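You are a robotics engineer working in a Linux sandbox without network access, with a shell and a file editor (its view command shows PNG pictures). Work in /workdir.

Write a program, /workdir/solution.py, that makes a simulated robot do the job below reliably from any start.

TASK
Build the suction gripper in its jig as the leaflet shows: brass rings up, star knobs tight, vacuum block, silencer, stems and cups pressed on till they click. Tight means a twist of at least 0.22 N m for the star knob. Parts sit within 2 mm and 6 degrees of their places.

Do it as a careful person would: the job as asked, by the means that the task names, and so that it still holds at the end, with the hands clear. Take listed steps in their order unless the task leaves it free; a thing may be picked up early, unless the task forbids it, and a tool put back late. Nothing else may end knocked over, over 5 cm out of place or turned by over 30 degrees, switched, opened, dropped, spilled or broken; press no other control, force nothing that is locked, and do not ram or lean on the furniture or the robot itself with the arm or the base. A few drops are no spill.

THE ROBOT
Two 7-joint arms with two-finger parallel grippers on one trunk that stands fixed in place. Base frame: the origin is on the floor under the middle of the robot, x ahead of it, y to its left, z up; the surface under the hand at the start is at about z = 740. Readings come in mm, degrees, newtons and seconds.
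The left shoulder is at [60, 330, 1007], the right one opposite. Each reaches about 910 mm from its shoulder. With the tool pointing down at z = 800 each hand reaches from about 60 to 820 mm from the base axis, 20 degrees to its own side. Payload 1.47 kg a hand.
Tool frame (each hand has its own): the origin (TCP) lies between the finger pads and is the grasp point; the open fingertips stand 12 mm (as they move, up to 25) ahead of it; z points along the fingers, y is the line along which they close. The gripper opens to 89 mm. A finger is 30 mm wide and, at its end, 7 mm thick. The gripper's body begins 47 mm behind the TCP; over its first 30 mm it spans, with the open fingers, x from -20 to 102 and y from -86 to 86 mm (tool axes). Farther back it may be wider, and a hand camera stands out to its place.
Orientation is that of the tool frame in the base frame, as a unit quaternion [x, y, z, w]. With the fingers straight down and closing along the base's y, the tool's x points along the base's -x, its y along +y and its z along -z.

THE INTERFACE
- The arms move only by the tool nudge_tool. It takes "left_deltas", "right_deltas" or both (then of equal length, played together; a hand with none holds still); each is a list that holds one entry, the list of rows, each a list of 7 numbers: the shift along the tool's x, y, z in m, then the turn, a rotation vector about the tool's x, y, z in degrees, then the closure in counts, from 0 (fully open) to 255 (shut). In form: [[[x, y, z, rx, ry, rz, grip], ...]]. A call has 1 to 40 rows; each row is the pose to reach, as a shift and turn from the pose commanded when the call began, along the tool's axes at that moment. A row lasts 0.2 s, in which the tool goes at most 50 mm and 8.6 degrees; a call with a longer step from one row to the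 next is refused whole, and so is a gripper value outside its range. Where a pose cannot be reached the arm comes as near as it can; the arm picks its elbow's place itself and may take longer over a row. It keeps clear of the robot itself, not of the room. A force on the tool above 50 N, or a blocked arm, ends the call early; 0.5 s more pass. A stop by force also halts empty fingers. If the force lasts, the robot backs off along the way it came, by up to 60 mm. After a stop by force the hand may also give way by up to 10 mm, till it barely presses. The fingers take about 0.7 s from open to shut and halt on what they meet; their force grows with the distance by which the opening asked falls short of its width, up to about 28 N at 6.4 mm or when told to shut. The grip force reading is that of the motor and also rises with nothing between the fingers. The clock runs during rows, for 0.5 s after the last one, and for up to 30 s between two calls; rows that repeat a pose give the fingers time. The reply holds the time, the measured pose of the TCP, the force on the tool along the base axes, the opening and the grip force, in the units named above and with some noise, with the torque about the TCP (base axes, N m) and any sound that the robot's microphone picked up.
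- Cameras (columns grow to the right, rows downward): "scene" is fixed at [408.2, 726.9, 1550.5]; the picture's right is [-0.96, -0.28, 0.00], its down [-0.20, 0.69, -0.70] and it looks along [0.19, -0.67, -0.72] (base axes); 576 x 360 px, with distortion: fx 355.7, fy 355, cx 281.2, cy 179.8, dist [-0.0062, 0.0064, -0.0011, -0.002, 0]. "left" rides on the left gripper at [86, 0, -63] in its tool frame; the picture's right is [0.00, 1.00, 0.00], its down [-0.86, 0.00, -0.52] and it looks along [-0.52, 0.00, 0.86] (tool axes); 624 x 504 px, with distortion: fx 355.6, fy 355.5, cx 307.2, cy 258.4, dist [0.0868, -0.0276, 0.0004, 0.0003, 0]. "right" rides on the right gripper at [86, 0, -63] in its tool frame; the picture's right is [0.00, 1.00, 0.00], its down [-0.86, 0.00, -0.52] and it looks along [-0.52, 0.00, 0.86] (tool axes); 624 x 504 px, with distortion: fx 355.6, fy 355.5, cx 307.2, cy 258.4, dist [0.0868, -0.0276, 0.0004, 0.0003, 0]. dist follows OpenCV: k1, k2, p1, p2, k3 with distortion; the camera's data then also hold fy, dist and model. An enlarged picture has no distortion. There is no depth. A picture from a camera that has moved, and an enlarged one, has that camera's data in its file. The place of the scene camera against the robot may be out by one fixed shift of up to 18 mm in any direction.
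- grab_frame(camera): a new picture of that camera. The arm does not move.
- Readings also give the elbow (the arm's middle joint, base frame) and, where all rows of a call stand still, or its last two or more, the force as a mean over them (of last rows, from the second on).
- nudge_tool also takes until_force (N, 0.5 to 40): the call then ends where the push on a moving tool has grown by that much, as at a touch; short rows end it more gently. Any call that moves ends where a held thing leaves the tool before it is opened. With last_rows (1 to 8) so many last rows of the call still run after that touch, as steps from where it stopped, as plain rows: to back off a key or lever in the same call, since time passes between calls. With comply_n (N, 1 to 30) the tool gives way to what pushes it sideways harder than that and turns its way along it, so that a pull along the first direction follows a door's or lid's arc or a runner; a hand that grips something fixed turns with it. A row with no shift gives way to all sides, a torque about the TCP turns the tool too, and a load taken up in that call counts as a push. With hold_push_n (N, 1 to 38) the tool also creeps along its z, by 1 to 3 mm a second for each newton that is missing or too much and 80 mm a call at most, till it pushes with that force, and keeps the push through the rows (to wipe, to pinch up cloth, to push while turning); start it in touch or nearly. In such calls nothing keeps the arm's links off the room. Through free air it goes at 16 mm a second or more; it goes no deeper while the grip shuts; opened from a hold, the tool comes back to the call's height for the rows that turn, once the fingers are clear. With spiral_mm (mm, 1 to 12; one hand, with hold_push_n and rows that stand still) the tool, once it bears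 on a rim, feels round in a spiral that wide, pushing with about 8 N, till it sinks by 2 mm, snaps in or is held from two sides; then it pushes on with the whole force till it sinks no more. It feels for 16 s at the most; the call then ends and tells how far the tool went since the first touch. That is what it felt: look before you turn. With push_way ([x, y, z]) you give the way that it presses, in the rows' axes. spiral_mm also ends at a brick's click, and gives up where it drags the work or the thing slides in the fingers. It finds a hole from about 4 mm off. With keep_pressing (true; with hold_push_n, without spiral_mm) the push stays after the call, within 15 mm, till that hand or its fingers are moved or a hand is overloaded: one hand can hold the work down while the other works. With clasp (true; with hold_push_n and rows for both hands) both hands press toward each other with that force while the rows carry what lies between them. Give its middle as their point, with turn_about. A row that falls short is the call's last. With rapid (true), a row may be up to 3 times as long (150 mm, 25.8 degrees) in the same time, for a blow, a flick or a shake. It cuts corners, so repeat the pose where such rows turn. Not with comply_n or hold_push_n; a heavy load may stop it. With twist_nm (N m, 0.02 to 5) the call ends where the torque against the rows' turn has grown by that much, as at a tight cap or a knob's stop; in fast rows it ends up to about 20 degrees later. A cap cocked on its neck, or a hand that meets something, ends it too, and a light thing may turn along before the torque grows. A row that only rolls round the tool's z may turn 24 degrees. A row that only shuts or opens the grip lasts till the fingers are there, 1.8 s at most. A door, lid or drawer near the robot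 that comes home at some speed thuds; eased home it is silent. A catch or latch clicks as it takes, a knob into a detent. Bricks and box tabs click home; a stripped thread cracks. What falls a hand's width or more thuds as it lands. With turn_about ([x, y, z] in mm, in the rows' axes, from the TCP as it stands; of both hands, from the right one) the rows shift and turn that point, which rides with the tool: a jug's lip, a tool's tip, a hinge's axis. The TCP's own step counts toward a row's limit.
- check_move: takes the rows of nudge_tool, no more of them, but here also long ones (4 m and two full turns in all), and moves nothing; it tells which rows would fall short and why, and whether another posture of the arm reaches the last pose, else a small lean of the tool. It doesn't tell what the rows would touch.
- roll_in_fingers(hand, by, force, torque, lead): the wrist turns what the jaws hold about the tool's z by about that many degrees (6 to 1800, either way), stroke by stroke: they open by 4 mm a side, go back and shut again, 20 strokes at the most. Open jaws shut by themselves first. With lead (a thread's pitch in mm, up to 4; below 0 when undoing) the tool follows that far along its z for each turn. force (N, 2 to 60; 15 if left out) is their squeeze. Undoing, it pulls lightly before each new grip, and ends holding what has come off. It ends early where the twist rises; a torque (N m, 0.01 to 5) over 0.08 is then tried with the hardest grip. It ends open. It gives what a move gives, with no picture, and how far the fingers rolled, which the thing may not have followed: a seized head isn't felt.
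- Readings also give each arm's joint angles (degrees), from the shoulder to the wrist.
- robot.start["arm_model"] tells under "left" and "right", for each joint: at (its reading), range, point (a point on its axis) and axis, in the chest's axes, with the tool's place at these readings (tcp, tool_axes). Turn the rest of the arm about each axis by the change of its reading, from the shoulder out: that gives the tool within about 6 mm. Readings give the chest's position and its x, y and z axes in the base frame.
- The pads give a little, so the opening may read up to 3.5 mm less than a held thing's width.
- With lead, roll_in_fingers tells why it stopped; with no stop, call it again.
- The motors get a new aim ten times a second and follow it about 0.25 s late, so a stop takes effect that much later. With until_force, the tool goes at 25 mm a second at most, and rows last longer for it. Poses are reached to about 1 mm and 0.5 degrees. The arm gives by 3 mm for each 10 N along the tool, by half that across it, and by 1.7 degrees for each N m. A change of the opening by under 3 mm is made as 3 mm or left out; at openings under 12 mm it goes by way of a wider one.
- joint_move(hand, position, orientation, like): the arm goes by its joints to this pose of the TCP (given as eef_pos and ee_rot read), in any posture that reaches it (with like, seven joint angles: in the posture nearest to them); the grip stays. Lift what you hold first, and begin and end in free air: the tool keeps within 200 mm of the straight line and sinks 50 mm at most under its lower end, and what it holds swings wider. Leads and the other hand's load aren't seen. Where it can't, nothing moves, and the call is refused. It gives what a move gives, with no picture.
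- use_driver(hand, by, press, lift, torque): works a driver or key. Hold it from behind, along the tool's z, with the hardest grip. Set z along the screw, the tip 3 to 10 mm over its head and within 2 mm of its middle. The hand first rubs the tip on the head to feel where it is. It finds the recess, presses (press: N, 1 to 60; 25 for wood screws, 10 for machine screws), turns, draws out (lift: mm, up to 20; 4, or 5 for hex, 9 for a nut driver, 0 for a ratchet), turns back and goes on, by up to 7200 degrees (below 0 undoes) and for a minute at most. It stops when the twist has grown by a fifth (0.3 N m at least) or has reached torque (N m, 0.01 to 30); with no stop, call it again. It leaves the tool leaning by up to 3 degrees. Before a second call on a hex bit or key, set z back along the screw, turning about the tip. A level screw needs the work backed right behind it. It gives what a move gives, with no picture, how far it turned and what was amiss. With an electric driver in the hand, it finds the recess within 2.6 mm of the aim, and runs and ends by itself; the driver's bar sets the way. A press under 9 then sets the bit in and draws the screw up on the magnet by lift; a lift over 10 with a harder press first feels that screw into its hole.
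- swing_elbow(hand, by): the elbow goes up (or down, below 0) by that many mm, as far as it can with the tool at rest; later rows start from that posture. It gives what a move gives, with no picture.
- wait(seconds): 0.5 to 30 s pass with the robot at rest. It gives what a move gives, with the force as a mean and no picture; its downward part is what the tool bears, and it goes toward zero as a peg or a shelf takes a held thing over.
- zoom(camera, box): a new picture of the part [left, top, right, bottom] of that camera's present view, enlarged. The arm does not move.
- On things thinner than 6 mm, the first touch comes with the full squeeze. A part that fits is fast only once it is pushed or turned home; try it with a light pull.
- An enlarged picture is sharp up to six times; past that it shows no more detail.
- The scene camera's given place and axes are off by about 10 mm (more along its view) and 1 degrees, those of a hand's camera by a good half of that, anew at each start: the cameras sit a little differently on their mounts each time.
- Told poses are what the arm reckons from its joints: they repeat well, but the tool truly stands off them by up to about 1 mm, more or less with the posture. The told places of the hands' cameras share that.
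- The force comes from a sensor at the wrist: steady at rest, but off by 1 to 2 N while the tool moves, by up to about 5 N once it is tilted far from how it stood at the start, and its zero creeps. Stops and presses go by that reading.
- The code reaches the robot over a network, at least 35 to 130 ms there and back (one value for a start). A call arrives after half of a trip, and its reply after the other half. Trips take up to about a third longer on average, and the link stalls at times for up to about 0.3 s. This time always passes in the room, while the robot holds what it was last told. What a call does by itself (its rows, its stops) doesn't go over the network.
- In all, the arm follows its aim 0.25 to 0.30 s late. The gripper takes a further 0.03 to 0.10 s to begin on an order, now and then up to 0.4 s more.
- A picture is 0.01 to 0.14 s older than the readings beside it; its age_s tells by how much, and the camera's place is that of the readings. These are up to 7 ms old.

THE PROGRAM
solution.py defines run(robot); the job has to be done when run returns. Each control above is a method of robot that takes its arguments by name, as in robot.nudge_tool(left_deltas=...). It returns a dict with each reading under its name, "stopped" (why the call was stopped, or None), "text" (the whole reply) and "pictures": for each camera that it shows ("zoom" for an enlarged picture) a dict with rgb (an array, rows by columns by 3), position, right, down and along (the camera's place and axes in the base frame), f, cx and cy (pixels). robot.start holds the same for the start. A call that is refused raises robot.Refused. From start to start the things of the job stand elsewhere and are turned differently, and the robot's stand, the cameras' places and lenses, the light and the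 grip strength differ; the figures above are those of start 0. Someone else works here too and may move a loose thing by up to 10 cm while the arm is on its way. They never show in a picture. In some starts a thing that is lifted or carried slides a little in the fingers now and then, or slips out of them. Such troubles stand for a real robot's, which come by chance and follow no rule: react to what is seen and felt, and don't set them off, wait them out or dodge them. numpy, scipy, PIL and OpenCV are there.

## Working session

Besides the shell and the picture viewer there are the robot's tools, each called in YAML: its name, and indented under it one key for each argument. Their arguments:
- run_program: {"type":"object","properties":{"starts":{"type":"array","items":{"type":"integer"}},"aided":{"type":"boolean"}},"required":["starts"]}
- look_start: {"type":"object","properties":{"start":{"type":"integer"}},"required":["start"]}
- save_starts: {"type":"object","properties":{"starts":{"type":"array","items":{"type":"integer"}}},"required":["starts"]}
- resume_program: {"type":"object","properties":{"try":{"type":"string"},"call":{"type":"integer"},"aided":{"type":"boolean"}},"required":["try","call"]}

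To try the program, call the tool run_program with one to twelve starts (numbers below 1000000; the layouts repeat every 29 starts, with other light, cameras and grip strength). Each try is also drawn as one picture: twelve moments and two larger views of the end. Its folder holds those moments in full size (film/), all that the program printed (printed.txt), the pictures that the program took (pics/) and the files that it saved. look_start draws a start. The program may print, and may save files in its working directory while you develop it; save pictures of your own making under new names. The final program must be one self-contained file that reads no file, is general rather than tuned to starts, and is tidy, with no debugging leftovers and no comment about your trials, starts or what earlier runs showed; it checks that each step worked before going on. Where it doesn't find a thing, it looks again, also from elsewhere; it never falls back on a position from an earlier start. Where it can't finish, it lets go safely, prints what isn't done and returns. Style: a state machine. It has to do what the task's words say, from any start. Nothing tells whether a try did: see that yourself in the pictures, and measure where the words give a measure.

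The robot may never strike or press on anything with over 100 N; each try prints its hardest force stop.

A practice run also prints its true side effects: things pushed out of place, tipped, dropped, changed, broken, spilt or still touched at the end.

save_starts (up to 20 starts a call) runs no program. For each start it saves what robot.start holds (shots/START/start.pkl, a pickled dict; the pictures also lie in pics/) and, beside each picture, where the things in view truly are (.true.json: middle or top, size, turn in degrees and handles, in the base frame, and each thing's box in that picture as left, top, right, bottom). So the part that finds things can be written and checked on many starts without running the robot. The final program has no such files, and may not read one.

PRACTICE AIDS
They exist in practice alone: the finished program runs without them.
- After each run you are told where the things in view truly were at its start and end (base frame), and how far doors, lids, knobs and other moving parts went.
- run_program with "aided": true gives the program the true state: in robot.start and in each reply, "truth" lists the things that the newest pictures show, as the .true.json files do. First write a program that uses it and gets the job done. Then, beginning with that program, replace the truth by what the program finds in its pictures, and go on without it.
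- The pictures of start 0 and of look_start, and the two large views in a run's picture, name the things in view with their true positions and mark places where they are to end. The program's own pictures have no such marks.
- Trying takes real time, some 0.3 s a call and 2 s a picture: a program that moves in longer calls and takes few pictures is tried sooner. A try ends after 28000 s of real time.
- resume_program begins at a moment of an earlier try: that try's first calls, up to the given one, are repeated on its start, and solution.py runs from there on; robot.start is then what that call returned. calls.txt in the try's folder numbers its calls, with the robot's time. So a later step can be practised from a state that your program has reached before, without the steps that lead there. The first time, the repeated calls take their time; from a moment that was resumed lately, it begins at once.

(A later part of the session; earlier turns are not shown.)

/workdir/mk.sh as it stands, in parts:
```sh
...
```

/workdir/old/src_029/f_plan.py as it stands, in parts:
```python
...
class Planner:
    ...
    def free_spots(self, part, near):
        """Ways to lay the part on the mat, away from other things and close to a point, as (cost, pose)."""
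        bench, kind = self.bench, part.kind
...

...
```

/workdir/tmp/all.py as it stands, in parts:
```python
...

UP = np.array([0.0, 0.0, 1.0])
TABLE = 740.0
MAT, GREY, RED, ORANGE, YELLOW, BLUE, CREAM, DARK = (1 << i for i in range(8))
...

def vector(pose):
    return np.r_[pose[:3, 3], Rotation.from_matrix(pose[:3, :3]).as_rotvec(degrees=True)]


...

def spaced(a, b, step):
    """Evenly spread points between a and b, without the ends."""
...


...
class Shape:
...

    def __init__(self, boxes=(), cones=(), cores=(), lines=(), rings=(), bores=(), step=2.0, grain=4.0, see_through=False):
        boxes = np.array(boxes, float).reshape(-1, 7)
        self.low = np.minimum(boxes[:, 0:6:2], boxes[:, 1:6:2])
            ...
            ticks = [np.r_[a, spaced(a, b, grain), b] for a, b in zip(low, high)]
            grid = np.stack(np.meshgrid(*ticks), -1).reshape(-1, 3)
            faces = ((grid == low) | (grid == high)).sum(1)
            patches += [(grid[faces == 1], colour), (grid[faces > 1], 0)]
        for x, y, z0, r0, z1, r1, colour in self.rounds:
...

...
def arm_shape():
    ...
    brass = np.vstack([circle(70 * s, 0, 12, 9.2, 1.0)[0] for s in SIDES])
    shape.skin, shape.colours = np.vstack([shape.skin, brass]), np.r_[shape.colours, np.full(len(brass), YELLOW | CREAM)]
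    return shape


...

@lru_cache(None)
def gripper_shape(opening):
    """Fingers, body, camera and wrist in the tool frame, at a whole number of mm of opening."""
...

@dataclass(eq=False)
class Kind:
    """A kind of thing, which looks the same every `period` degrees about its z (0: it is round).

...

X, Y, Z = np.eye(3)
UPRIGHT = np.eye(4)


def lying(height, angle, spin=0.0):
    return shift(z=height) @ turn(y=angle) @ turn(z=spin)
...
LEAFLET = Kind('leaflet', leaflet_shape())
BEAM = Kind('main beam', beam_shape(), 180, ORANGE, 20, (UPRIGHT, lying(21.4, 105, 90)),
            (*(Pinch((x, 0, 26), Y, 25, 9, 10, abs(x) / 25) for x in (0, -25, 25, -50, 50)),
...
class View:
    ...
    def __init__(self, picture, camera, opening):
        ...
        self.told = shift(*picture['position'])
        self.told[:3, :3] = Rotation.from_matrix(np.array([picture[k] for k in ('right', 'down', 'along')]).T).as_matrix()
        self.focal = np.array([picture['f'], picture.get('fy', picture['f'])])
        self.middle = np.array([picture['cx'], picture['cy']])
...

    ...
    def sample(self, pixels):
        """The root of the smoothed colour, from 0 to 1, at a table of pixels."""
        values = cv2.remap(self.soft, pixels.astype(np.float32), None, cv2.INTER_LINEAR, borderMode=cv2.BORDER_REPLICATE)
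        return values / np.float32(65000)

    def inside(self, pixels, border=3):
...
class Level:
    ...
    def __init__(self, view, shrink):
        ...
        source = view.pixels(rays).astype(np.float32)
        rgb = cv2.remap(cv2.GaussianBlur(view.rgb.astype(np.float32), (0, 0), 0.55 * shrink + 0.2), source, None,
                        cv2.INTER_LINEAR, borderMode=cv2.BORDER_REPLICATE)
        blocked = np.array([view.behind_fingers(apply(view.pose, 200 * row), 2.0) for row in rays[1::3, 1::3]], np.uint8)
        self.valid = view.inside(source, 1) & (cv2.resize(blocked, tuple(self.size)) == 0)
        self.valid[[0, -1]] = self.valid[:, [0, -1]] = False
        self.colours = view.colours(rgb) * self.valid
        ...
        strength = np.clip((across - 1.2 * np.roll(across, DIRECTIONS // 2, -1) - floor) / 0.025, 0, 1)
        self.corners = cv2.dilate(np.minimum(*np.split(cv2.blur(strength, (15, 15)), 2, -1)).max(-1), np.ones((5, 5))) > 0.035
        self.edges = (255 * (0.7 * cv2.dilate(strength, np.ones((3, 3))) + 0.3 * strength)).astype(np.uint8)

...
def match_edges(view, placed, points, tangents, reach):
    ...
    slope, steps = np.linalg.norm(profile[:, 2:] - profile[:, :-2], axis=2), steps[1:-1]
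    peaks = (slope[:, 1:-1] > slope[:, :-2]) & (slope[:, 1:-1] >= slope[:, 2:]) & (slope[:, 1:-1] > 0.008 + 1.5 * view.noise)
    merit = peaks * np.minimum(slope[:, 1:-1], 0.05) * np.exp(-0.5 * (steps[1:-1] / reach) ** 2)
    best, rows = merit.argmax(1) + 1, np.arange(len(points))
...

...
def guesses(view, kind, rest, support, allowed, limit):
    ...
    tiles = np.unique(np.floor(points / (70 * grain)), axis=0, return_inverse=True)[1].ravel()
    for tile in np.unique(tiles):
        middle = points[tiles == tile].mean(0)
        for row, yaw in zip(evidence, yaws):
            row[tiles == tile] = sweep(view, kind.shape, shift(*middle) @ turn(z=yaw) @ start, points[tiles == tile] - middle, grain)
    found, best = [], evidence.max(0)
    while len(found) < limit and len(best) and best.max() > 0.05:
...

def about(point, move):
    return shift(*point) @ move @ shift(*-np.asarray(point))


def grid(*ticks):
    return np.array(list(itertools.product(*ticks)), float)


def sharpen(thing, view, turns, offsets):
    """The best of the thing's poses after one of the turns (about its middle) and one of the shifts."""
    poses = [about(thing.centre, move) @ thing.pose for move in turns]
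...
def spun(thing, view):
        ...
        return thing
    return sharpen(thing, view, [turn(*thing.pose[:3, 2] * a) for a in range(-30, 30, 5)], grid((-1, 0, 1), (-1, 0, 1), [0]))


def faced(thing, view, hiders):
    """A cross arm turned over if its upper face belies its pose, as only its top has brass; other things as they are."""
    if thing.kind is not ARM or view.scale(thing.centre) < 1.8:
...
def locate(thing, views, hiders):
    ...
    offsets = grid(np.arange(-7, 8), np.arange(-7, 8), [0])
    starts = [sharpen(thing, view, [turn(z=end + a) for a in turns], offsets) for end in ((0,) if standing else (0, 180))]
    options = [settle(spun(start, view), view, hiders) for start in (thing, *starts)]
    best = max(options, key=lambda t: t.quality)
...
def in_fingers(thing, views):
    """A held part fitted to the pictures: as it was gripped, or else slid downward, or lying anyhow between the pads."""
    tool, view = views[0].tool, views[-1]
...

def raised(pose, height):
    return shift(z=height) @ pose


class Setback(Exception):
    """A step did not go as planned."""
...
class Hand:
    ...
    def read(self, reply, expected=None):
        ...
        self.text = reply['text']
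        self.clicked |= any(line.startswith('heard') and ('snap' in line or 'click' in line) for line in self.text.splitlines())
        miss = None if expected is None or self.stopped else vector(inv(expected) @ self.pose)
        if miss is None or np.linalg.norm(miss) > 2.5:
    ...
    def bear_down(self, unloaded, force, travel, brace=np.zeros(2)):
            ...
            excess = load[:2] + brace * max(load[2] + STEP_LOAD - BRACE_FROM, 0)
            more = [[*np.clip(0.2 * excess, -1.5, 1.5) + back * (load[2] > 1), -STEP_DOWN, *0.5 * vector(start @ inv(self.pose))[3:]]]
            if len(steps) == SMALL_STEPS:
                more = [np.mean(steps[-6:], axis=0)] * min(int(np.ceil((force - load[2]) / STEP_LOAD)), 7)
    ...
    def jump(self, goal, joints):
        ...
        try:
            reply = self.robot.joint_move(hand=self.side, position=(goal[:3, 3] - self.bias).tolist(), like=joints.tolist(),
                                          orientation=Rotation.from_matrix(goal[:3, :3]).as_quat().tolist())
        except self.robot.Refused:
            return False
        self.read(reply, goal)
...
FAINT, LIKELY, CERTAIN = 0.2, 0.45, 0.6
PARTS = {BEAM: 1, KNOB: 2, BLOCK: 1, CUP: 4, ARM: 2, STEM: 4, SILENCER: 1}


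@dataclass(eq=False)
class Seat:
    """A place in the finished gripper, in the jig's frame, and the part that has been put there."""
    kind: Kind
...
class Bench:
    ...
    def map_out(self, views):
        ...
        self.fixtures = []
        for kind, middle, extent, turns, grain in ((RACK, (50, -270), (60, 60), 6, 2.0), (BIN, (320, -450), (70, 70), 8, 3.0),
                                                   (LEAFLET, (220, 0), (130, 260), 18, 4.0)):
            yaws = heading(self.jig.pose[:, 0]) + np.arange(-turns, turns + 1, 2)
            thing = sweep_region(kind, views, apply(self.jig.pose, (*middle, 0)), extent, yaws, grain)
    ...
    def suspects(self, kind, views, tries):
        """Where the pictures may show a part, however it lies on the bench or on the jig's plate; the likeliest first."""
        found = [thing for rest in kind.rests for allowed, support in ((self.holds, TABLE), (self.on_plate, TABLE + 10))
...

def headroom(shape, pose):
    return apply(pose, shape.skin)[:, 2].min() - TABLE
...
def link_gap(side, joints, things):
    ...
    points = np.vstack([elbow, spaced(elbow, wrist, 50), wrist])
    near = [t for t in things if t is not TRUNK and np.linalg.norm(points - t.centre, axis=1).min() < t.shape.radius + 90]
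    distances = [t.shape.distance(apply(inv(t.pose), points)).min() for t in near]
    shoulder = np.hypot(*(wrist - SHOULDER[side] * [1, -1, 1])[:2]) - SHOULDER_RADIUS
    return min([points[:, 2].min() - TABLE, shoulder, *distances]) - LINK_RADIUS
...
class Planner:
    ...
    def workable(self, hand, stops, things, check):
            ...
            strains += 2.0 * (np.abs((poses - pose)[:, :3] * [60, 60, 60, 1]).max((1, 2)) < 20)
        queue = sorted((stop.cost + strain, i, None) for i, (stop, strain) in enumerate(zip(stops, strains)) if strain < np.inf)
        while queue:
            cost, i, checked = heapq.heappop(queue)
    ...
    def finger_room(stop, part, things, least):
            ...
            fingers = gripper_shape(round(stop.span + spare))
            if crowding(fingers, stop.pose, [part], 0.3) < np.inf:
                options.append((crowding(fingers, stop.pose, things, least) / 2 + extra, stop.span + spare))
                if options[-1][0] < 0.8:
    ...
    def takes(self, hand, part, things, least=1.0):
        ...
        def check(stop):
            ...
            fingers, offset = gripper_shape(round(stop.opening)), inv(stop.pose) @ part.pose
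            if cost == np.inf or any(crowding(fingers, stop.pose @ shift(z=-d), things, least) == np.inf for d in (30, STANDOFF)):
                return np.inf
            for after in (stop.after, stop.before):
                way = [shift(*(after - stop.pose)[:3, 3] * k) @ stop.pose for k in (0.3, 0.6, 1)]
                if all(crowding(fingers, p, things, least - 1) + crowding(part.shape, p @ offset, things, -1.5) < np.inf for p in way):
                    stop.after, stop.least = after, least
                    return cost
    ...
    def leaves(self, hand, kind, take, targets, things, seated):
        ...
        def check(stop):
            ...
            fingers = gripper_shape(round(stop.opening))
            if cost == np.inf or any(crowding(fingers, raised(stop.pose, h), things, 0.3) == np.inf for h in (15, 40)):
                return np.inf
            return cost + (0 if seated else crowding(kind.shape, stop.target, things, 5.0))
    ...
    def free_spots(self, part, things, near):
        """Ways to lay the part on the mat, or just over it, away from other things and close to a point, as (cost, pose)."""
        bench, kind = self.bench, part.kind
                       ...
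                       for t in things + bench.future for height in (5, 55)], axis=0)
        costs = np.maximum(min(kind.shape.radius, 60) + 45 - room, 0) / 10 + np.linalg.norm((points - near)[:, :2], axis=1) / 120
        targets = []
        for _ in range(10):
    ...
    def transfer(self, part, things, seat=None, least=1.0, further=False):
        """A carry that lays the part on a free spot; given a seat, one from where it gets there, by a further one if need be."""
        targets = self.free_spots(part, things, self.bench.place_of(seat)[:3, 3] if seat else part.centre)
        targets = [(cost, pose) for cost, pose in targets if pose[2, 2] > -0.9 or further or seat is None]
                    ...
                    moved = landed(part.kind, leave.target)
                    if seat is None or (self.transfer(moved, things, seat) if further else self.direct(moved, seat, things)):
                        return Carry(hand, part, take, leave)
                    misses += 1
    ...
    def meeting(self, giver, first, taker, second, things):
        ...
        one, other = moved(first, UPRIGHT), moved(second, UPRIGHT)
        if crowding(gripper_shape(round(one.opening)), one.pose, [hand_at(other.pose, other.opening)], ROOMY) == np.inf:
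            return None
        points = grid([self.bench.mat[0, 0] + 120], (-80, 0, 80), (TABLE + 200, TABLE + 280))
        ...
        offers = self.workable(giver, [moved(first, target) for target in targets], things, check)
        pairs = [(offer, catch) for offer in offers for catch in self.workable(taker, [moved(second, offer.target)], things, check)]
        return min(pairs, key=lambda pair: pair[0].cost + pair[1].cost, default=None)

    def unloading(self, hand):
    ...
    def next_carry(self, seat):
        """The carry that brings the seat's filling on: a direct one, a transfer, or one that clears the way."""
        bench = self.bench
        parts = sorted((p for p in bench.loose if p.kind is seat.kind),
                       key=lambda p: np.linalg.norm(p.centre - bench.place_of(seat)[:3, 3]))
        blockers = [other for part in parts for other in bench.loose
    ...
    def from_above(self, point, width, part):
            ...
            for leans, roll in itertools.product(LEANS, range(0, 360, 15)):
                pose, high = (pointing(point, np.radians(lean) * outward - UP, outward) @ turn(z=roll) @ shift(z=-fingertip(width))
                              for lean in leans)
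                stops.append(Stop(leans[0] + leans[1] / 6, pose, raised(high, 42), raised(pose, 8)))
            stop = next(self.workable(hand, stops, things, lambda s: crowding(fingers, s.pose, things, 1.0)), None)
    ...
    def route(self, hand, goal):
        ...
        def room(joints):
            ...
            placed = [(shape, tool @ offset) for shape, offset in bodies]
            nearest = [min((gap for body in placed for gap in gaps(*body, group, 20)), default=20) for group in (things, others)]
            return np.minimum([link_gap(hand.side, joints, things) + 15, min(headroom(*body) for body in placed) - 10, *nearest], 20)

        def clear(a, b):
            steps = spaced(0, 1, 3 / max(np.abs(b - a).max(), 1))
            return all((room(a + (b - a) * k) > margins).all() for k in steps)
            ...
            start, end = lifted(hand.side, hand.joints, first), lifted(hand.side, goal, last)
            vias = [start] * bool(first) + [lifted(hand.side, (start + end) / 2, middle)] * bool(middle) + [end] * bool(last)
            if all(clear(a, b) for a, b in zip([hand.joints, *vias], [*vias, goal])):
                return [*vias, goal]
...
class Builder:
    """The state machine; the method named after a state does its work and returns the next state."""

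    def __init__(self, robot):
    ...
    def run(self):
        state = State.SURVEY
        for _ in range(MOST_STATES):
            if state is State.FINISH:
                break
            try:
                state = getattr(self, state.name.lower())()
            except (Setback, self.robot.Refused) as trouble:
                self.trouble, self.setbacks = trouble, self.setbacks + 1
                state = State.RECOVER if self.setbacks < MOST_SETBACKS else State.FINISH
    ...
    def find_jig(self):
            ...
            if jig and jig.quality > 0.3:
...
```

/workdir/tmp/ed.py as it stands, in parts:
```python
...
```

```bash
cd /workdir && python3 - <<'P'
exec(open('tmp/ed.py').read())
sub(A,"bores=(), step=2.0, grain=4.0, see_through=False):","bores=(), step=2.0, grain=4.0,\n                 see_through=False):")
sub(A,"""            grid = np.stack(np.meshgrid(*ticks), -1).reshape(-1, 3)
            faces = ((grid == low) | (grid == high)).sum(1)
            patches += [(grid[faces == 1], colour), (grid[faces > 1], 0)]""","""            lattice = np.stack(np.meshgrid(*ticks), -1).reshape(-1, 3)
            faces = ((lattice == low) | (lattice == high)).sum(1)
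            patches += [(lattice[faces == 1], colour), (lattice[faces > 1], 0)]""")
# move generic helpers to geometry
sub(V,'''def about(point, move):
    return shift(*point) @ move @ shift(*-np.asarray(point))


def grid(*ticks):
    return np.array(list(itertools.product(*ticks)), float)


''','')
sub(D,'''def raised(pose, height):
    return shift(z=height) @ pose


''','')
sub(A,'''def vector(pose):
''','''def about(point, move):
    return shift(*point) @ move @ shift(*-np.asarray(point))


def raised(pose, height):
    return shift(z=height) @ pose


def vector(pose):
''')
sub(A,'''def spaced(a, b, step):''','''def grid(*ticks):
    return np.array(list(itertools.product(*ticks)), float)


def spaced(a, b, step):''')
sub(M,'''X, Y, Z = np.eye(3)
UPRIGHT = np.eye(4)


''','')
sub(A,'''UP = np.array([0.0, 0.0, 1.0])
''','''X, Y, Z = np.eye(3)
UP, UPRIGHT = Z, np.eye(4)
''')
sub(M,"    shape.skin, shape.colours = np.vstack([shape.skin, brass]), np.r_[shape.colours, np.full(len(brass), YELLOW | CREAM)]\n",
"    shape.skin = np.vstack([shape.skin, brass])\n    shape.colours = np.r_[shape.colours, np.full(len(brass), YELLOW | CREAM)]\n")
between(M,"BEAM = Kind(",None,'''BEAM = Kind('main beam', beam_shape(), 180, ORANGE, 20, rests=(UPRIGHT, lying(21.4, 105, 90)),
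            pinches=(*(Pinch((x, 0, 26), Y, 25, 9, 10, abs(x) / 25) for x in (0, -25, 25, -50, 50)),
                     *(Pinch((x, 0, 26), Z, 20, 2, 10, 2.0) for x in (-50, 50))),
            entry=12, top=90)
ARM = Kind('cross arm', arm_shape(), 180, METAL, 6, rests=(UPRIGHT,),
           pinches=tuple(Pinch((x, 0, 6), Y, 25, 4, 6, abs(x) / 30) for x in (0, -18, 18, -40, 40, -66, 66)),
           entry=22, top=50)
KNOB = Kind('star knob', knob_shape(), 60, ORANGE, 6, rests=(UPRIGHT, lying(19, 90), lying(5.2, 36), lying(22, 180)),
            pinches=(Pinch((0, 0, 15), None, 38, 7, 6), Pinch((0, 0, 11), Z, 22, 7, 6, 1.0)),
            entry=10.3, proud=7.3, top=9.5, work_opening=52)
BLOCK = Kind('vacuum block', block_shape(), 180, BLUE, 6, rests=(UPRIGHT, lying(13, 90, 90), lying(24, 180)),
             pinches=(*(Pinch((x, 0, 12), Y, 26, 8, 10, abs(x) / 20) for x in (0, -12, 12)),
                      Pinch((0, 0, 14), X, 60, 10, 0, 1.5), Pinch((0, 0, 12), Z, 24, 8, 10, 1.0)),
             entry=6, proud=1, top=24, work_opening=14)
SILENCER = Kind('silencer', silencer_shape(), 0, GREY, 0, rests=(lying(8, 90), lying(38, 180)),
                pinches=(Pinch((0, 0, 27), None, 16, 6.5, 2), Pinch((0, 0, 33), None, 16, 6.5, 2, 0.3),
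                         Pinch((0, 0, 17), None, 16, 6.5, 2, 0.3), Pinch((0, 0, 19), Z, 38, 6.5, 0, 1.0)),
                entry=10, proud=1.5, top=38)
STEM = Kind('cup stem', stem_shape(), 0, rests=(lying(9.6, 92.4),),
            pinches=(Pinch((0, 0, 15), None, 18, 7.5), Pinch((0, 0, 38.5), None, 16, 6.5, 0, 2.0),
                     Pinch((0, 0, 24.5), Z, 49, 7, 0, 1.0)),
            entry=11.5, proud=1.5, top=49)
CUP = Kind('suction cup', cup_shape(), 0, RED, 4, rests=(UPRIGHT, lying(8.8, 75), lying(22, 180)),
           pinches=(Pinch((0, 0, 20), None, 30, 10), Pinch((0, 0, 12), None, 30, 9, 0, 1.5)),
           entry=8.5, proud=1.5, top=22, work_opening=10, grip_opening=19)
''')
sub(M,'''@lru_cache(None)
''','''def silencer_shape():
    return lathe([(0, 2.5), (1.5, 4), (10, 4), (10, 8), (36.4, 8), (38, 6.4)], GREY)


def stem_shape():
    profile = [(0, 4.8), (1.2, 6), (11.5, 6), (11.5, 9), (17.5, 9), (17.5, 6.8), (36.5, 6.8), (36.5, 8),
               (40.5, 8), (40.5, 3.5), (47.9, 3.5), (49, 2.4)]
    return lathe(profile, 0, ribs=[(z, 6.8) for z in (20.5, 22.5, 26.5, 28.5, 32.5, 34.5)])


def cup_shape():
    profile = [(0, 9), (9, 9), (12, 12.5), (15, 9.7), (22, 14.9)]
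    return lathe(profile, RED, ribs=[(22, 13.9)], bores=[(0, 0, 15.8, 3.6)])


@lru_cache(None)
''')
sub(V,"        self.told[:3, :3] = Rotation.from_matrix(np.array([picture[k] for k in ('right', 'down', 'along')]).T).as_matrix()\n",
"        axes = np.array([picture[name] for name in ('right', 'down', 'along')]).T\n        self.told[:3, :3] = Rotation.from_matrix(axes).as_matrix()\n")
sub(V,"        values = cv2.remap(self.soft, pixels.astype(np.float32), None, cv2.INTER_LINEAR, borderMode=cv2.BORDER_REPLICATE)\n        return values / np.float32(65000)\n",
"        return resample(self.soft, pixels) / np.float32(65000)\n")
sub(V,'''        rgb = cv2.remap(cv2.GaussianBlur(view.rgb.astype(np.float32), (0, 0), 0.55 * shrink + 0.2), source, None,
                        cv2.INTER_LINEAR, borderMode=cv2.BORDER_REPLICATE)
        blocked = np.array([view.behind_fingers(apply(view.pose, 200 * row), 2.0) for row in rays[1::3, 1::3]], np.uint8)
        self.valid = view.inside(source, 1) & (cv2.resize(blocked, tuple(self.size)) == 0)
''','''        rgb = resample(cv2.GaussianBlur(view.rgb.astype(np.float32), (0, 0), 0.55 * shrink + 0.2), source)
        blocked = [view.behind_fingers(apply(view.pose, 200 * row), 2.0) for row in rays[1::3, 1::3]]
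        self.valid = view.inside(source, 1) & (cv2.resize(np.array(blocked, np.uint8), tuple(self.size)) == 0)
''')
sub(V,'''@dataclass(eq=False)
class Thing:
''','''def resample(image, pixels):
    return cv2.remap(image, pixels.astype(np.float32), None, cv2.INTER_LINEAR, borderMode=cv2.BORDER_REPLICATE)


@dataclass(eq=False)
class Thing:
    """A thing at a pose; `quality` tells how well the pictures agree with that."""
''')
sub(V,"        self.corners = cv2.dilate(np.minimum(*np.split(cv2.blur(strength, (15, 15)), 2, -1)).max(-1), np.ones((5, 5))) > 0.035\n",
"        crossing = np.minimum(*np.split(cv2.blur(strength, (15, 15)), 2, -1)).max(-1)\n        self.corners = cv2.dilate(crossing, np.ones((5, 5))) > 0.035\n")
sub(V,'''    peaks = (slope[:, 1:-1] > slope[:, :-2]) & (slope[:, 1:-1] >= slope[:, 2:]) & (slope[:, 1:-1] > 0.008 + 1.5 * view.noise)
    merit = peaks * np.minimum(slope[:, 1:-1], 0.05) *''','''    inner = slope[:, 1:-1]
    peaks = (inner > slope[:, :-2]) & (inner >= slope[:, 2:]) & (inner > 0.008 + 1.5 * view.noise)
    merit = peaks * np.minimum(inner, 0.05) *''')
sub(V,'''    for tile in np.unique(tiles):
        middle = points[tiles == tile].mean(0)
        for row, yaw in zip(evidence, yaws):
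            row[tiles == tile] = sweep(view, kind.shape, shift(*middle) @ turn(z=yaw) @ start, points[tiles == tile] - middle, grain)
''','''    for tile in (tiles == number for number in np.unique(tiles)):
        middle = points[tile].mean(0)
        for row, yaw in zip(evidence, yaws):
            row[tile] = sweep(view, kind.shape, shift(*middle) @ turn(z=yaw) @ start, points[tile] - middle, grain)
''')
sub(V,"    return sharpen(thing, view, [turn(*thing.pose[:3, 2] * a) for a in range(-30, 30, 5)], grid((-1, 0, 1), (-1, 0, 1), [0]))\n",
"    turns = [turn(*thing.pose[:3, 2] * angle) for angle in range(-30, 30, 5)]\n    return sharpen(thing, view, turns, grid((-1, 0, 1), (-1, 0, 1), [0]))\n")
sub(V,"A cross arm turned over if its upper face belies its pose, as only its top has brass; other things as they are.","A cross arm with its brass rings up or down, as the picture has it; other things as they are.")
sub(V,"    starts = [sharpen(thing, view, [turn(z=end + a) for a in turns], offsets) for end in ((0,) if standing else (0, 180))]\n",
"    ends = (0,) if standing else (0, 180)\n    starts = [sharpen(thing, view, [turn(z=end + a) for a in turns], offsets) for end in ends]\n")
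sub(V,"as it was gripped, or else slid downward, or lying anyhow between the pads.","as it was gripped, or slid downward, or lying anyhow between the pads.")
sub(D,"        self.clicked |= any(line.startswith('heard') and ('snap' in line or 'click' in line) for line in self.text.splitlines())\n",
"        sounds = ' '.join(line for line in self.text.splitlines() if line.startswith('heard'))\n        self.clicked |= 'snap' in sounds or 'click' in sounds\n")
sub(D,"            more = [[*np.clip(0.2 * excess, -1.5, 1.5) + back * (load[2] > 1), -STEP_DOWN, *0.5 * vector(start @ inv(self.pose))[3:]]]\n",
"            sideways = np.clip(0.2 * excess, -1.5, 1.5) + back * (load[2] > 1)\n            more = [[*sideways, -STEP_DOWN, *0.5 * vector(start @ inv(self.pose))[3:]]]\n")
sub(D,'''        try:
            reply = self.robot.joint_move(hand=self.side, position=(goal[:3, 3] - self.bias).tolist(), like=joints.tolist(),
                                          orientation=Rotation.from_matrix(goal[:3, :3]).as_quat().tolist())
''','''        position, orientation = goal[:3, 3] - self.bias, Rotation.from_matrix(goal[:3, :3]).as_quat()
        try:
            reply = self.robot.joint_move(hand=self.side, position=position.tolist(), orientation=orientation.tolist(),
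                                          like=joints.tolist())
''')
sub(B,'''        for kind, middle, extent, turns, grain in ((RACK, (50, -270), (60, 60), 6, 2.0), (BIN, (320, -450), (70, 70), 8, 3.0),
                                                   (LEAFLET, (220, 0), (130, 260), 18, 4.0)):
''','''        for kind, middle, extent, turns, grain in SURROUNDINGS:
''')
sub(B,'''STEM: 4, SILENCER: 1}
''','''STEM: 4, SILENCER: 1}
# Where to search for each: the region's middle and extent in the jig's frame, the range of turn, and the grain.
SURROUNDINGS = ((RACK, (50, -270), (60, 60), 6, 2.0),
                (BIN, (320, -450), (70, 70), 8, 3.0),
                (LEAFLET, (220, 0), (130, 260), 18, 4.0))
''')
sub(B,"Where the pictures may show a part, however it lies on the bench or on the jig's plate; the likeliest first.","Where the pictures may show a part, lying anyhow on the bench or the jig's plate; the likeliest first.")
sub(P,'''    near = [t for t in things if t is not TRUNK and np.linalg.norm(points - t.centre, axis=1).min() < t.shape.radius + 90]
    distances = [t.shape.distance(apply(inv(t.pose), points)).min() for t in near]
''','''    near = [t for t in things if np.linalg.norm(points - t.centre, axis=1).min() < t.shape.radius + 90]
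    distances = [t.shape.distance(apply(inv(t.pose), points)).min() for t in near if t is not TRUNK]
''')
sub(P,"        queue = sorted((stop.cost + strain, i, None) for i, (stop, strain) in enumerate(zip(stops, strains)) if strain < np.inf)\n",
"        queue = sorted((stops[i].cost + strains[i], i, None) for i in np.flatnonzero(strains < np.inf))\n")
sub(P,'''            if cost == np.inf or any(crowding(fingers, stop.pose @ shift(z=-d), things, least) == np.inf for d in (30, STANDOFF)):
                return np.inf
''','''            way = [stop.pose @ shift(z=-distance) for distance in (30, STANDOFF)]
            if cost == np.inf or not passes(fingers, way, things, least):
                return np.inf
''')
sub(P,'''                if all(crowding(fingers, p, things, least - 1) + crowding(part.shape, p @ offset, things, -1.5) < np.inf for p in way):
''','''                if passes(fingers, way, things, least - 1) and passes(part.shape, way @ offset, things, -1.5):
''')
sub(P,'''                way = [shift(*(after - stop.pose)[:3, 3] * k) @ stop.pose for k in (0.3, 0.6, 1)]
''','''                way = np.array([shift(*(after - stop.pose)[:3, 3] * k) @ stop.pose for k in (0.3, 0.6, 1)])
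''')
sub(P,'''            if cost == np.inf or any(crowding(fingers, raised(stop.pose, h), things, 0.3) == np.inf for h in (15, 40)):
''','''            if cost == np.inf or not passes(fingers, [raised(stop.pose, h) for h in (15, 40)], things, 0.3):
''')
sub(P,'''            if crowding(fingers, stop.pose, [part], 0.3) < np.inf:
''','''            if passes(fingers, [stop.pose], [part], 0.3):
''')
sub(P,'''        if crowding(gripper_shape(round(one.opening)), one.pose, [hand_at(other.pose, other.opening)], ROOMY) == np.inf:
''','''        if not passes(gripper_shape(round(one.opening)), [one.pose], [hand_at(other.pose, other.opening)], ROOMY):
''')
sub(P,'''def headroom(shape, pose):''','''def passes(shape, poses, things, least):
    """Whether a shape keeps `least` from the things at all the poses."""
    return all(crowding(shape, pose, things, least) < np.inf for pose in poses)


def headroom(shape, pose):''')
sub(P,"Ways to lay the part on the mat, or just over it, away from other things and close to a point, as (cost, pose).","Ways to lay the part on the mat, away from other things and close to a point, as (cost, pose).")
sub(P,"        costs = np.maximum(min(kind.shape.radius, 60) + 45 - room, 0) / 10 + np.linalg.norm((points - near)[:, :2], axis=1) / 120\n",
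"        lack = np.maximum(min(kind.shape.radius, 60) + 45 - room, 0)\n        costs = lack / 10 + np.linalg.norm((points - near)[:, :2], axis=1) / 120\n")
sub(P,'''        """A carry that lays the part on a free spot; given a seat, one from where it gets there, by a further one if need be."""
''','''        """A carry that lays the part on a free spot.

        Given a seat, the part must get there from that spot: directly, or with `further` by one more transfer.
        """
        onward = self.transfer if further else self.direct
''')
sub(P,"                    if seat is None or (self.transfer(moved, things, seat) if further else self.direct(moved, seat, things)):\n",
"                    if seat is None or onward(part=moved, things=things, seat=seat):\n")
sub(P,"        pairs = [(offer, catch) for offer in offers for catch in self.workable(taker, [moved(second, offer.target)], things, check)]\n",
"        pairs = [(offer, catch) for offer in offers\n                 for catch in self.workable(taker, [moved(second, offer.target)], things, check)]\n")
sub(P,'''                pose, high = (pointing(point, np.radians(lean) * outward - UP, outward) @ turn(z=roll) @ shift(z=-fingertip(width))
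                              for lean in leans)
''','''                back = turn(z=roll) @ shift(z=-fingertip(width))
                pose, high = (pointing(point, np.radians(lean) * outward - UP, outward) @ back for lean in leans)
''')
sub(P,'''            nearest = [min((gap for body in placed for gap in gaps(*body, group, 20)), default=20) for group in (things, others)]
            return np.minimum([link_gap(hand.side, joints, things) + 15, min(headroom(*body) for body in placed) - 10, *nearest], 20)
''','''            nearest = [min((gap for body in placed for gap in gaps(*body, group, 20)), default=20)
                       for group in (things, others)]
            lowest = min(headroom(*body) for body in placed)
            return np.minimum([link_gap(hand.side, joints, things) + 15, lowest - 10, *nearest], 20)
''')
sub(P,'''            vias = [start] * bool(first) + [lifted(hand.side, (start + end) / 2, middle)] * bool(middle) + [end] * bool(last)
''','''            between = lifted(hand.side, (start + end) / 2, middle)
            vias = [via for via, rise in ((start, first), (between, middle), (end, last)) if rise]
''')
sub(G,'''        bench = self.bench
        drift = fit([bench.jig, *bench.built], views[:1], (1.5, 1.5, 1.5, 0.25, 0.25, 0.25), 3.0, [*hiders, *bench.loose])
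''','''        bench, spread = self.bench, (1.5, 1.5, 1.5, 0.25, 0.25, 0.25)
        drift = fit([bench.jig, *bench.built], views[:1], spread, 3.0, [*hiders, *bench.loose])
''')
sub(G,'''            found = [jig for view in views for jig in search(JIG, UPRIGHT, [view], [], lambda p: p[:, 0] > 200, tries=2)]
''','''            found = [jig for view in views
                     for jig in search(JIG, UPRIGHT, [view], [], lambda points: points[:, 0] > 200, tries=2)]
''')
sub(G,'''        points = grid(np.linspace(bench.mat[0, 0] + 100, bench.mat[1, 0] + 40, 3), np.linspace(*bench.mat[:, 1] + (20, -20), 5), [TABLE])
''','''        low, high = bench.mat + [(100, 20), (40, -20)]
        points = grid(np.linspace(low[0], high[0], 3), np.linspace(low[1], high[1], 5), [TABLE])
''')
sub(G,'''                best = max([locate(suspect, [close], bench.things()), *bench.suspects(kind, [close], 1)], key=lambda t: t.quality)
''','''                options = [locate(suspect, [close], bench.things()), *bench.suspects(kind, [close], 1)]
                best = max(options, key=lambda t: t.quality)
''')
sub(G,'''    """The state machine; the method named after a state does its work and returns the next state."""
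''','''    """The state machine; each state has a method that does its work and returns the next state."""
''')
sub(G,'''        state = State.SURVEY
        for _ in range(MOST_STATES):
            if state is State.FINISH:
                break
            try:
                state = getattr(self, state.name.lower())()
            except (Setback, self.robot.Refused) as trouble:
''','''        work = {State.SURVEY: self.survey, State.SEARCH: self.search, State.CHOOSE: self.choose,
                State.PICK: self.pick, State.HAND_OVER: self.hand_over, State.SET_DOWN: self.set_down,
                State.INSERT: self.insert, State.INSPECT: self.inspect, State.FASTEN: self.fasten,
                State.REVIEW: self.review, State.RECOVER: self.recover}
        state = State.SURVEY
        for _ in range(MOST_STATES):
            if state is State.FINISH:
                break
            try:
                state = work[state]()
            except (Setback, self.robot.Refused, ValueError) as trouble:
''')
s=open('src/'+A).read()
open('src/'+A,'w').write('''"""Builds the suction gripper in its jig, in the order of the leaflet.

The hand cameras are calibrated on the jig, and the parts are found by fitting their edges to the pictures.
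Each part is then taken, measured between the fingers, lowered into its seat by eye and by feel, screwed tight
or pressed till it clicks, and looked at once more. `Builder`, at the end, is the state machine that does this.
Lengths are in mm, angles in degrees and forces in newtons; poses are 4 x 4 matrices in the base frame.
"""
'''+s)
P
for f in src/[a-z]_*.py; do awk -v f=$(basename $f) '{ if (length($0)>120) print f":"NR": "$0 }' $f; done; ./mk.sh; cat tmp/mc_run.py | head -40; cat tmp/a7.py | head -30
```

```text
__name__='x'
exec(open('/workdir/tmp/sim.py').read())
C=pickle.load(open('/workdir/tmp/mc/cases.pkl','rb'))
def case(i):
    run,name,r,d=C[i]; B=benchof(d); H=[FH('right'),FH('left')]
    return B,H,Planner(B,H),next(s for s in B.seats if not s.done)
def one(i,verbose=False):
    B,H,P,seat=case(i); part=B.loose[-1]; where=apply(inv(B.jig.pose),part.centre).round(); steps=''; t0=time.process_time()
    for n in range(7):
        c=P.next_carry(seat)
        if not c: steps+='FAIL'; break
        if verbose: print(desc(c))
        steps+=('D' if c.seat else 'T' if c.part.kind is seat.kind else 'B').lower() if c.take.least<0 else ('D' if c.seat else 'T' if c.part.kind is seat.kind else 'B')
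        if c.seat: break
        B.loose.remove(c.part); B.loose.append(Thing(c.part.kind,c.leave.target))
    else: steps+='LOOP'
    print(i,C[i][1].split()[-1],C[i][2],steps,'%.0fs'%(time.process_time()-t0),where[:2],part.centre[:2].round(),flush=True)
if len(sys.argv)>1:
    for i in eval(sys.argv[1]): one(i,len(sys.argv)>2)
__name__='x'
exec(open('/workdir/tmp/sim.py').read())
import glob
for run in sys.argv[1:]:
    f=sorted(glob.glob(f'/workdir/runs/{run}/s*_choose.pkl'))[0]
    B=benchof(pickle.load(open(f,'rb'))['bench']); print(run,simulate(B,len(sys.argv)==2),flush=True)
```

```bash
cd /workdir && time python3 tmp/a7.py 029_start26 029_start25 2>&1 | tail -5; time python3 tmp/mc_run.py 'range(0,12)' 2>&1 | tail -12
```

```text
029_start26 (16, 32, ['T:cup stem'])
029_start25 (17, 37, ['T:cup stem', 'T:cup stem'])
0 beam 0 D 0s [-108.  281.] [412. 179.]
1 knob 0 D 0s [-89. 312.] [380. 261.]
2 knob 1 D 0s [ 71. 164.] [592. 214.]
3 knob 2 D 0s [-97.   0.] [523.  -0.]
4 knob 3 TD 54s [-54. 188.] [516. 188.]
5 block 0 D 0s [ -84. -277.] [ 387. -277.]
6 block 1 D 4s [ -62. -182.] [ 409. -183.]
7 block 2 TTD 59s [-138.  -41.] [331. -91.]
8 cup 0 D 0s [ -50. -381.] [ 522. -331.]
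9 cup 1 FAIL 3s [-76. -75.] [494. -24.]
10 cup 2 TD 40s [ 141. -262.] [ 612. -311.]
11 arm 0 D 1s [143. 288.] [763. 388.]
real	1m8.826s
user	1m8.613s
sys	0m0.111s

real	2m42.476s
user	2m42.047s
sys	0m0.089s
```

run_program:
  starts: [29,30,31,32,33,34,35]

```text
start 29: the program ran to its end; ended at 1271 s after 688 calls; force stops 0; side effects: none; picture: runs/036_start29/film.png
truly, at the start (base frame, mm): main beam middle [543.0, 333.0, 769.0], turned 84.0 degrees; cross arm middle [714.0, 187.0, 746.0], turned -131.0 degrees; cross arm middle [847.0, 394.0, 746.0], turned 155.0 degrees; cup stem middle [740.0, -317.0, 749.0], turned -76.0 degrees; suction cup middle [783.0, -76.0, 751.0], turned -116.0 degrees; cup stem middle [473.0, -315.0, 749.0], turned 98.0 degrees; suction cup middle [727.0, -400.0, 751.0], turned -54.0 degrees; star knob middle [460.0, 64.0, 751.0], turned -134.0 degrees; cup stem middle [770.0, -160.0, 749.0], turned -64.0 degrees; suction cup middle [529.0, -65.0, 751.0], turned -42.0 degrees; cup stem middle [449.0, -69.0, 749.0], turned 150.0 degrees; suction cup middle [478.0, -179.0, 751.0], turned 17.0 degrees; star knob middle [708.0, -40.0, 751.0], turned -77.0 degrees; vacuum block middle [631.0, -492.0, 752.0], turned 147.0 degrees; silencer middle [832.0, -247.0, 748.0], turned -33.0 degrees
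truly, at the end (base frame, mm): main beam middle [620.0, 0.0, 783.0], turned -90.0 degrees; cross arm middle [620.0, -85.0, 796.0], turned -91.0 degrees; cross arm middle [621.0, 85.0, 796.0], turned 90.0 degrees; cup stem middle [550.0, -84.0, 815.0], turned 122.0 degrees; suction cup middle [551.0, 86.0, 842.0], turned -116.0 degrees; cup stem middle [691.0, 85.0, 815.0], turned -100.0 degrees; suction cup middle [550.0, -84.0, 842.0], turned -25.0 degrees; star knob middle [621.0, 85.0, 813.0], turned -170.0 degrees; cup stem middle [551.0, 86.0, 815.0], turned -174.0 degrees; suction cup middle [690.0, -85.0, 842.0], turned -42.0 degrees; cup stem middle [690.0, -85.0, 815.0], turned -117.0 degrees; suction cup middle [691.0, 85.0, 842.0], turned 1.0 degrees; star knob middle [620.0, -85.0, 813.0], turned -107.0 degrees; vacuum block middle [620.0, 0.0, 802.0], turned -90.0 degrees; silencer middle [620.0, 0.0, 823.0], turned -89.0 degrees
The suction gripper is built.

start 30: the program ran to its end; ended at 1245 s after 668 calls; force stops 0; side effects: none; picture: runs/036_start30/film.png
truly, at the start (base frame, mm): main beam middle [360.0, 133.0, 769.0], turned -140.0 degrees; cross arm middle [453.0, 296.0, 746.0], turned -94.0 degrees; cross arm middle [578.0, 354.0, 746.0], turned 8.0 degrees; cup stem middle [579.0, -356.0, 749.0], turned -91.0 degrees; suction cup middle [551.0, 118.0, 751.0], turned 114.0 degrees; cup stem middle [278.0, 2.0, 749.0], turned -171.0 degrees; suction cup middle [600.0, -113.0, 751.0], turned 63.0 degrees; star knob middle [537.0, 489.0, 751.0], turned 61.0 degrees; cup stem middle [660.0, -146.0, 749.0], turned -177.0 degrees; suction cup middle [421.0, -183.0, 751.0], turned 35.0 degrees; cup stem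 middle [437.0, -277.0, 749.0], turned 173.0 degrees; suction cup middle [285.0, -223.0, 751.0], turned 90.0 degrees; star knob middle [315.0, 274.0, 751.0], turned 104.0 degrees; vacuum block middle [360.0, -155.0, 752.0], turned -85.0 degrees; silencer middle [584.0, -12.0, 748.0], turned -139.0 degrees; gripper leaflet middle [748.0, 146.0, 873.0], turned -92.0 degrees
truly, at the end (base frame, mm): main beam middle [470.0, 50.0, 783.0], turned -91.0 degrees; cross arm middle [469.0, -35.0, 796.0], turned 90.0 degrees; cross arm middle [470.0, 135.0, 796.0], turned 89.0 degrees; cup stem middle [400.0, 136.0, 815.0], turned -132.0 degrees; suction cup middle [400.0, 136.0, 842.0], turned -175.0 degrees; cup stem middle [540.0, 135.0, 815.0], turned 86.0 degrees; suction cup middle [539.0, -35.0, 842.0], turned 63.0 degrees; star knob middle [471.0, 135.0, 813.0], turned 7.0 degrees; cup stem middle [399.0, -34.0, 815.0], turned 131.0 degrees; suction cup middle [540.0, 135.0, 842.0], turned 34.0 degrees; cup stem middle [539.0, -35.0, 815.0], turned -102.0 degrees; suction cup middle [399.0, -34.0, 842.0], turned 89.0 degrees; star knob middle [469.0, -35.0, 813.0], turned 21.0 degrees; vacuum block middle [470.0, 50.0, 802.0], turned -90.0 degrees; silencer middle [470.0, 50.0, 823.0], turned -177.0 degrees
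The suction gripper is built.

start 31: the program ran to its end; ended at 1236 s after 621 calls; force stops 0; side effects: none; picture: runs/036_start31/film.png
truly, at the start (base frame, mm): main beam middle [287.0, 124.0, 769.0], turned -102.0 degrees; cross arm middle [583.0, 82.0, 746.0], turned 175.0 degrees; cross arm middle [441.0, 339.0, 746.0], turned 5.0 degrees; cup stem middle [420.0, -364.0, 749.0], turned -159.0 degrees; suction cup middle [597.0, -176.0, 751.0], turned -100.0 degrees; cup stem middle [352.0, -256.0, 749.0], turned 147.0 degrees; suction cup middle [345.0, -348.0, 751.0], turned -62.0 degrees; star knob middle [577.0, 435.0, 751.0], turned 1.0 degrees; cup stem middle [273.0, -248.0, 749.0], turned -117.0 degrees; suction cup middle [593.0, -364.0, 751.0], turned 151.0 degrees; cup stem middle [493.0, -201.0, 749.0], turned 143.0 degrees; suction cup middle [307.0, -141.0, 751.0], turned 146.0 degrees; star knob middle [372.0, 361.0, 751.0], turned -175.0 degrees; vacuum block middle [325.0, -66.0, 752.0], turned 20.0 degrees; silencer middle [414.0, -430.0, 748.0], turned -117.0 degrees
truly, at the end (base frame, mm): main beam middle [470.0, -50.0, 783.0], turned -90.0 degrees; cross arm middle [469.0, -135.0, 796.0], turned 90.0 degrees; cross arm middle [470.0, 35.0, 796.0], turned 90.0 degrees; cup stem middle [400.0, 35.0, 815.0], turned 137.0 degrees; suction cup middle [539.0, -135.0, 842.0], turned -101.0 degrees; cup stem middle [539.0, -135.0, 815.0], turned -101.0 degrees; suction cup middle [399.0, -135.0, 842.0], turned -63.0 degrees; star knob middle [471.0, 35.0, 813.0], turned -45.0 degrees; cup stem middle [540.0, 35.0, 815.0], turned -18.0 degrees; suction cup middle [400.0, 35.0, 842.0], turned 150.0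 degrees; cup stem middle [399.0, -135.0, 815.0], turned 131.0 degrees; suction cup middle [540.0, 35.0, 842.0], turned 146.0 degrees; star knob middle [470.0, -135.0, 813.0], turned 132.0 degrees; vacuum block middle [470.0, -50.0, 802.0], turned -90.0 degrees; silencer middle [470.0, -50.0, 823.0], turned -179.0 degrees
The suction gripper is built.

start 32: the program ran to its end; ended at 1556 s after 1008 calls; force stops 0; side effects: none; picture: runs/036_start32/film.png
truly, at the start (base frame, mm): main beam middle [438.0, -61.0, 769.0], turned -106.0 degrees; cross arm middle [530.0, -34.0, 746.0], turned 171.0 degrees; cross arm middle [724.0, 300.0, 746.0], turned -145.0 degrees; cup stem middle [584.0, -354.0, 749.0], turned -98.0 degrees; suction cup middle [497.0, -431.0, 751.0], turned 79.0 degrees; cup stem middle [765.0, -100.0, 749.0], turned -18.0 degrees; suction cup middle [536.0, -257.0, 751.0], turned -121.0 degrees; star knob middle [764.0, 23.0, 751.0], turned -32.0 degrees; cup stem middle [462.0, -255.0, 749.0], turned -143.0 degrees; suction cup middle [436.0, -329.0, 751.0], turned -72.0 degrees; cup stem middle [506.0, -333.0, 749.0], turned -117.0 degrees; suction cup middle [751.0, -194.0, 751.0], turned 146.0 degrees; star knob middle [520.0, 337.0, 751.0], turned -105.0 degrees; vacuum block middle [611.0, -544.0, 752.0], turned 92.0 degrees; silencer middle [705.0, -384.0, 748.0], turned 34.0 degrees
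truly, at the end (base frame, mm): main beam middle [620.0, -99.0, 783.0], turned -90.0 degrees; cross arm middle [621.0, -184.0, 796.0], turned 90.0 degrees; cross arm middle [620.0, -15.0, 796.0], turned -90.0 degrees; cup stem middle [584.0, -354.0, 749.0], turned -98.0 degrees; suction cup middle [497.0, -431.0, 751.0], turned 79.0 degrees; cup stem middle [765.0, -100.0, 749.0], turned -18.0 degrees; suction cup middle [536.0, -257.0, 751.0], turned -121.0 degrees; star knob middle [620.0, -184.0, 813.0], turned -109.0 degrees; cup stem middle [462.0, -255.0, 749.0], turned -143.0 degrees; suction cup middle [436.0, -329.0, 751.0], turned -72.0 degrees; cup stem middle [506.0, -333.0, 749.0], turned -117.0 degrees; suction cup middle [751.0, -194.0, 751.0], turned 146.0 degrees; star knob middle [620.0, -14.0, 813.0], turned -155.0 degrees; vacuum block middle [482.0, -87.0, 752.0], turned -90.0 degrees; silencer middle [705.0, -384.0, 748.0], turned 34.0 degrees
Not done: vacuum block, silencer, cup stem, cup stem, cup stem, cup stem, suction cup, suction cup, suction cup, suction cup

start 33: the program ran to its end; ended at 1250 s after 644 calls; force stops 0; side effects: none; picture: runs/036_start33/film.png
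truly, at the start (base frame, mm): main beam middle [329.0, 245.0, 769.0], turned -78.0 degrees; cross arm middle [464.0, 98.0, 746.0], turned -90.0 degrees; cross arm middle [609.0, 226.0, 746.0], turned 49.0 degrees; cup stem middle [557.0, -395.0, 749.0], turned 120.0 degrees; suction cup middle [300.0, 8.0, 751.0], turned 122.0 degrees; cup stem middle [309.0, -215.0, 749.0], turned -85.0 degrees; suction cup middle [337.0, -111.0, 751.0], turned 130.0 degrees; star knob middle [488.0, 234.0, 751.0], turned 120.0 degrees; cup stem middle [372.0, -439.0, 749.0], turned -150.0 degrees; suction cup middle [312.0, -490.0, 751.0], turned -146.0 degrees; cup stem middle [314.0, -316.0, 749.0], turned -110.0 degrees; suction cup middle [576.0, -505.0, 751.0], turned 25.0 degrees; star knob middle [567.0, -87.0, 751.0], turned -2.0 degrees; vacuum block middle [403.0, -290.0, 752.0], turned -85.0 degrees; silencer middle [473.0, -458.0, 748.0], turned -54.0 degrees; gripper leaflet middle [809.0, -22.0, 873.0], turned -90.0 degrees
truly, at the end (base frame, mm): main beam middle [470.0, -100.0, 783.0], turned -91.0 degrees; cross arm middle [469.0, -185.0, 796.0], turned 90.0 degrees; cross arm middle [471.0, -15.0, 796.0], turned 90.0 degrees; cup stem middle [401.0, -14.0, 815.0], turned 148.0 degrees; suction cup middle [541.0, -15.0, 842.0], turned 124.0 degrees; cup stem middle [541.0, -15.0, 815.0], turned 70.0 degrees; suction cup middle [539.0, -185.0, 842.0], turned 129.0 degrees; star knob middle [471.0, -15.0, 813.0], turned 72.0 degrees; cup stem middle [539.0, -185.0, 815.0], turned -101.0 degrees; suction cup middle [399.0, -184.0, 842.0], turned -147.0 degrees; cup stem middle [399.0, -184.0, 815.0], turned 115.0 degrees; suction cup middle [401.0, -14.0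, 842.0], turned 26.0 degrees; star knob middle [469.0, -185.0, 813.0], turned -48.0 degrees; vacuum block middle [470.0, -100.0, 802.0], turned -91.0 degrees; silencer middle [470.0, -100.0, 823.0], turned 164.0 degrees
The suction gripper is built.

start 34: the program ran to its end; ended at 1257 s after 663 calls; force stops 0; side effects: none; picture: runs/036_start34/film.png
truly, at the start (base frame, mm): main beam middle [367.0, 403.0, 769.0], turned -80.0 degrees; cross arm middle [695.0, 229.0, 746.0], turned 154.0 degrees; cross arm middle [497.0, 366.0, 746.0], turned 124.0 degrees; cup stem middle [453.0, -372.0, 749.0], turned -125.0 degrees; suction cup middle [537.0, -282.0, 751.0], turned -103.0 degrees; cup stem middle [545.0, -199.0, 749.0], turned -69.0 degrees; suction cup middle [705.0, -172.0, 751.0], turned 48.0 degrees; star knob middle [391.0, 186.0, 751.0], turned -136.0 degrees; cup stem middle [679.0, -45.0, 749.0], turned -73.0 degrees; suction cup middle [712.0, 48.0, 751.0], turned -64.0 degrees; cup stem middle [393.0, -5.0, 749.0], turned -153.0 degrees; suction cup middle [428.0, -91.0, 751.0], turned 28.0 degrees; star knob middle [464.0, 525.0, 751.0], turned -172.0 degrees; vacuum block middle [685.0, -275.0, 752.0], turned -17.0 degrees; silencer middle [516.0, -349.0, 748.0], turned -29.0 degrees
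truly, at the end (base frame, mm): main beam middle [570.0, 50.0, 783.0], turned -90.0 degrees; cross arm middle [571.0, -35.0, 796.0], turned 90.0 degrees; cross arm middle [570.0, 135.0, 796.0], turned 90.0 degrees; cup stem middle [501.0, -35.0, 815.0], turned -77.0 degrees; suction cup middle [500.0, 136.0, 842.0], turned -102.0 degrees; cup stem middle [640.0, 135.0, 815.0], turned -75.0 degrees; suction cup middle [501.0, -35.0, 842.0], turned 47.0 degrees; star knob middle [570.0, -35.0, 813.0], turned -164.0 degrees; cup stem middle [500.0, 136.0, 815.0], turned -133.0 degrees; suction cup middle [641.0, -35.0, 842.0], turned -64.0 degrees; cup stem middle [641.0, -35.0, 815.0], turned -94.0 degrees; suction cup middle [640.0, 135.0, 842.0], turned 27.0 degrees; star knob middle [570.0, 135.0, 813.0], turned 133.0 degrees; vacuum block middle [570.0, 50.0, 802.0], turned -90.0 degrees; silencer middle [570.0, 50.0, 823.0], turned 164.0 degrees
The suction gripper is built.

start 35: the program ran to its end; ended at 1246 s after 648 calls; force stops 0; side effects: none; picture: runs/036_start35/film.png
truly, at the start (base frame, mm): main beam middle [373.0, 161.0, 769.0], turned 91.0 degrees; cross arm middle [537.0, 413.0, 746.0], turned -62.0 degrees; cross arm middle [551.0, 269.0, 746.0], turned -129.0 degrees; cup stem middle [492.0, -141.0, 749.0], turned 137.0 degrees; suction cup middle [452.0, 22.0, 751.0], turned -174.0 degrees; cup stem middle [659.0, 44.0, 749.0], turned 104.0 degrees; suction cup middle [477.0, -267.0, 751.0], turned 45.0 degrees; star knob middle [470.0, 111.0, 751.0], turned 152.0 degrees; cup stem middle [669.0, -152.0, 749.0], turned -162.0 degrees; suction cup middle [463.0, -45.0, 751.0], turned 14.0 degrees;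 cup stem middle [399.0, -296.0, 749.0], turned -129.0 degrees; suction cup middle [683.0, -395.0, 751.0], turned -73.0 degrees; star knob middle [663.0, 157.0, 751.0], turned 121.0 degrees; vacuum block middle [679.0, -488.0, 752.0], turned 27.0 degrees; silencer middle [668.0, -74.0, 748.0], turned 30.0 degrees
truly, at the end (base frame, mm): main beam middle [570.0, -50.0, 783.0], turned 89.0 degrees; cross arm middle [571.0, 35.0, 796.0], turned 90.0 degrees; cross arm middle [569.0, -135.0, 796.0], turned 90.0 degrees; cup stem middle [639.0, -135.0, 815.0], turned -117.0 degrees; suction cup middle [641.0, 35.0, 842.0], turned -173.0 degrees; cup stem middle [641.0, 35.0, 815.0], turned 110.0 degrees; suction cup middle [499.0, -134.0, 842.0], turned 44.0 degrees; star knob middle [569.0, -135.0, 813.0], turned 138.0 degrees; cup stem middle [499.0, -134.0, 815.0], turned -73.0 degrees; suction cup middle [639.0, -135.0, 842.0], turned 14.0 degrees; cup stem middle [501.0, 36.0, 815.0], turned 146.0 degrees; suction cup middle [501.0, 36.0, 842.0], turned -28.0 degrees; star knob middle [571.0, 35.0, 813.0], turned 70.0 degrees; vacuum block middle [570.0, -50.0, 802.0], turned 90.0 degrees; silencer middle [570.0, -50.0, 823.0], turned 164.0 degrees
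The suction gripper is built.
```

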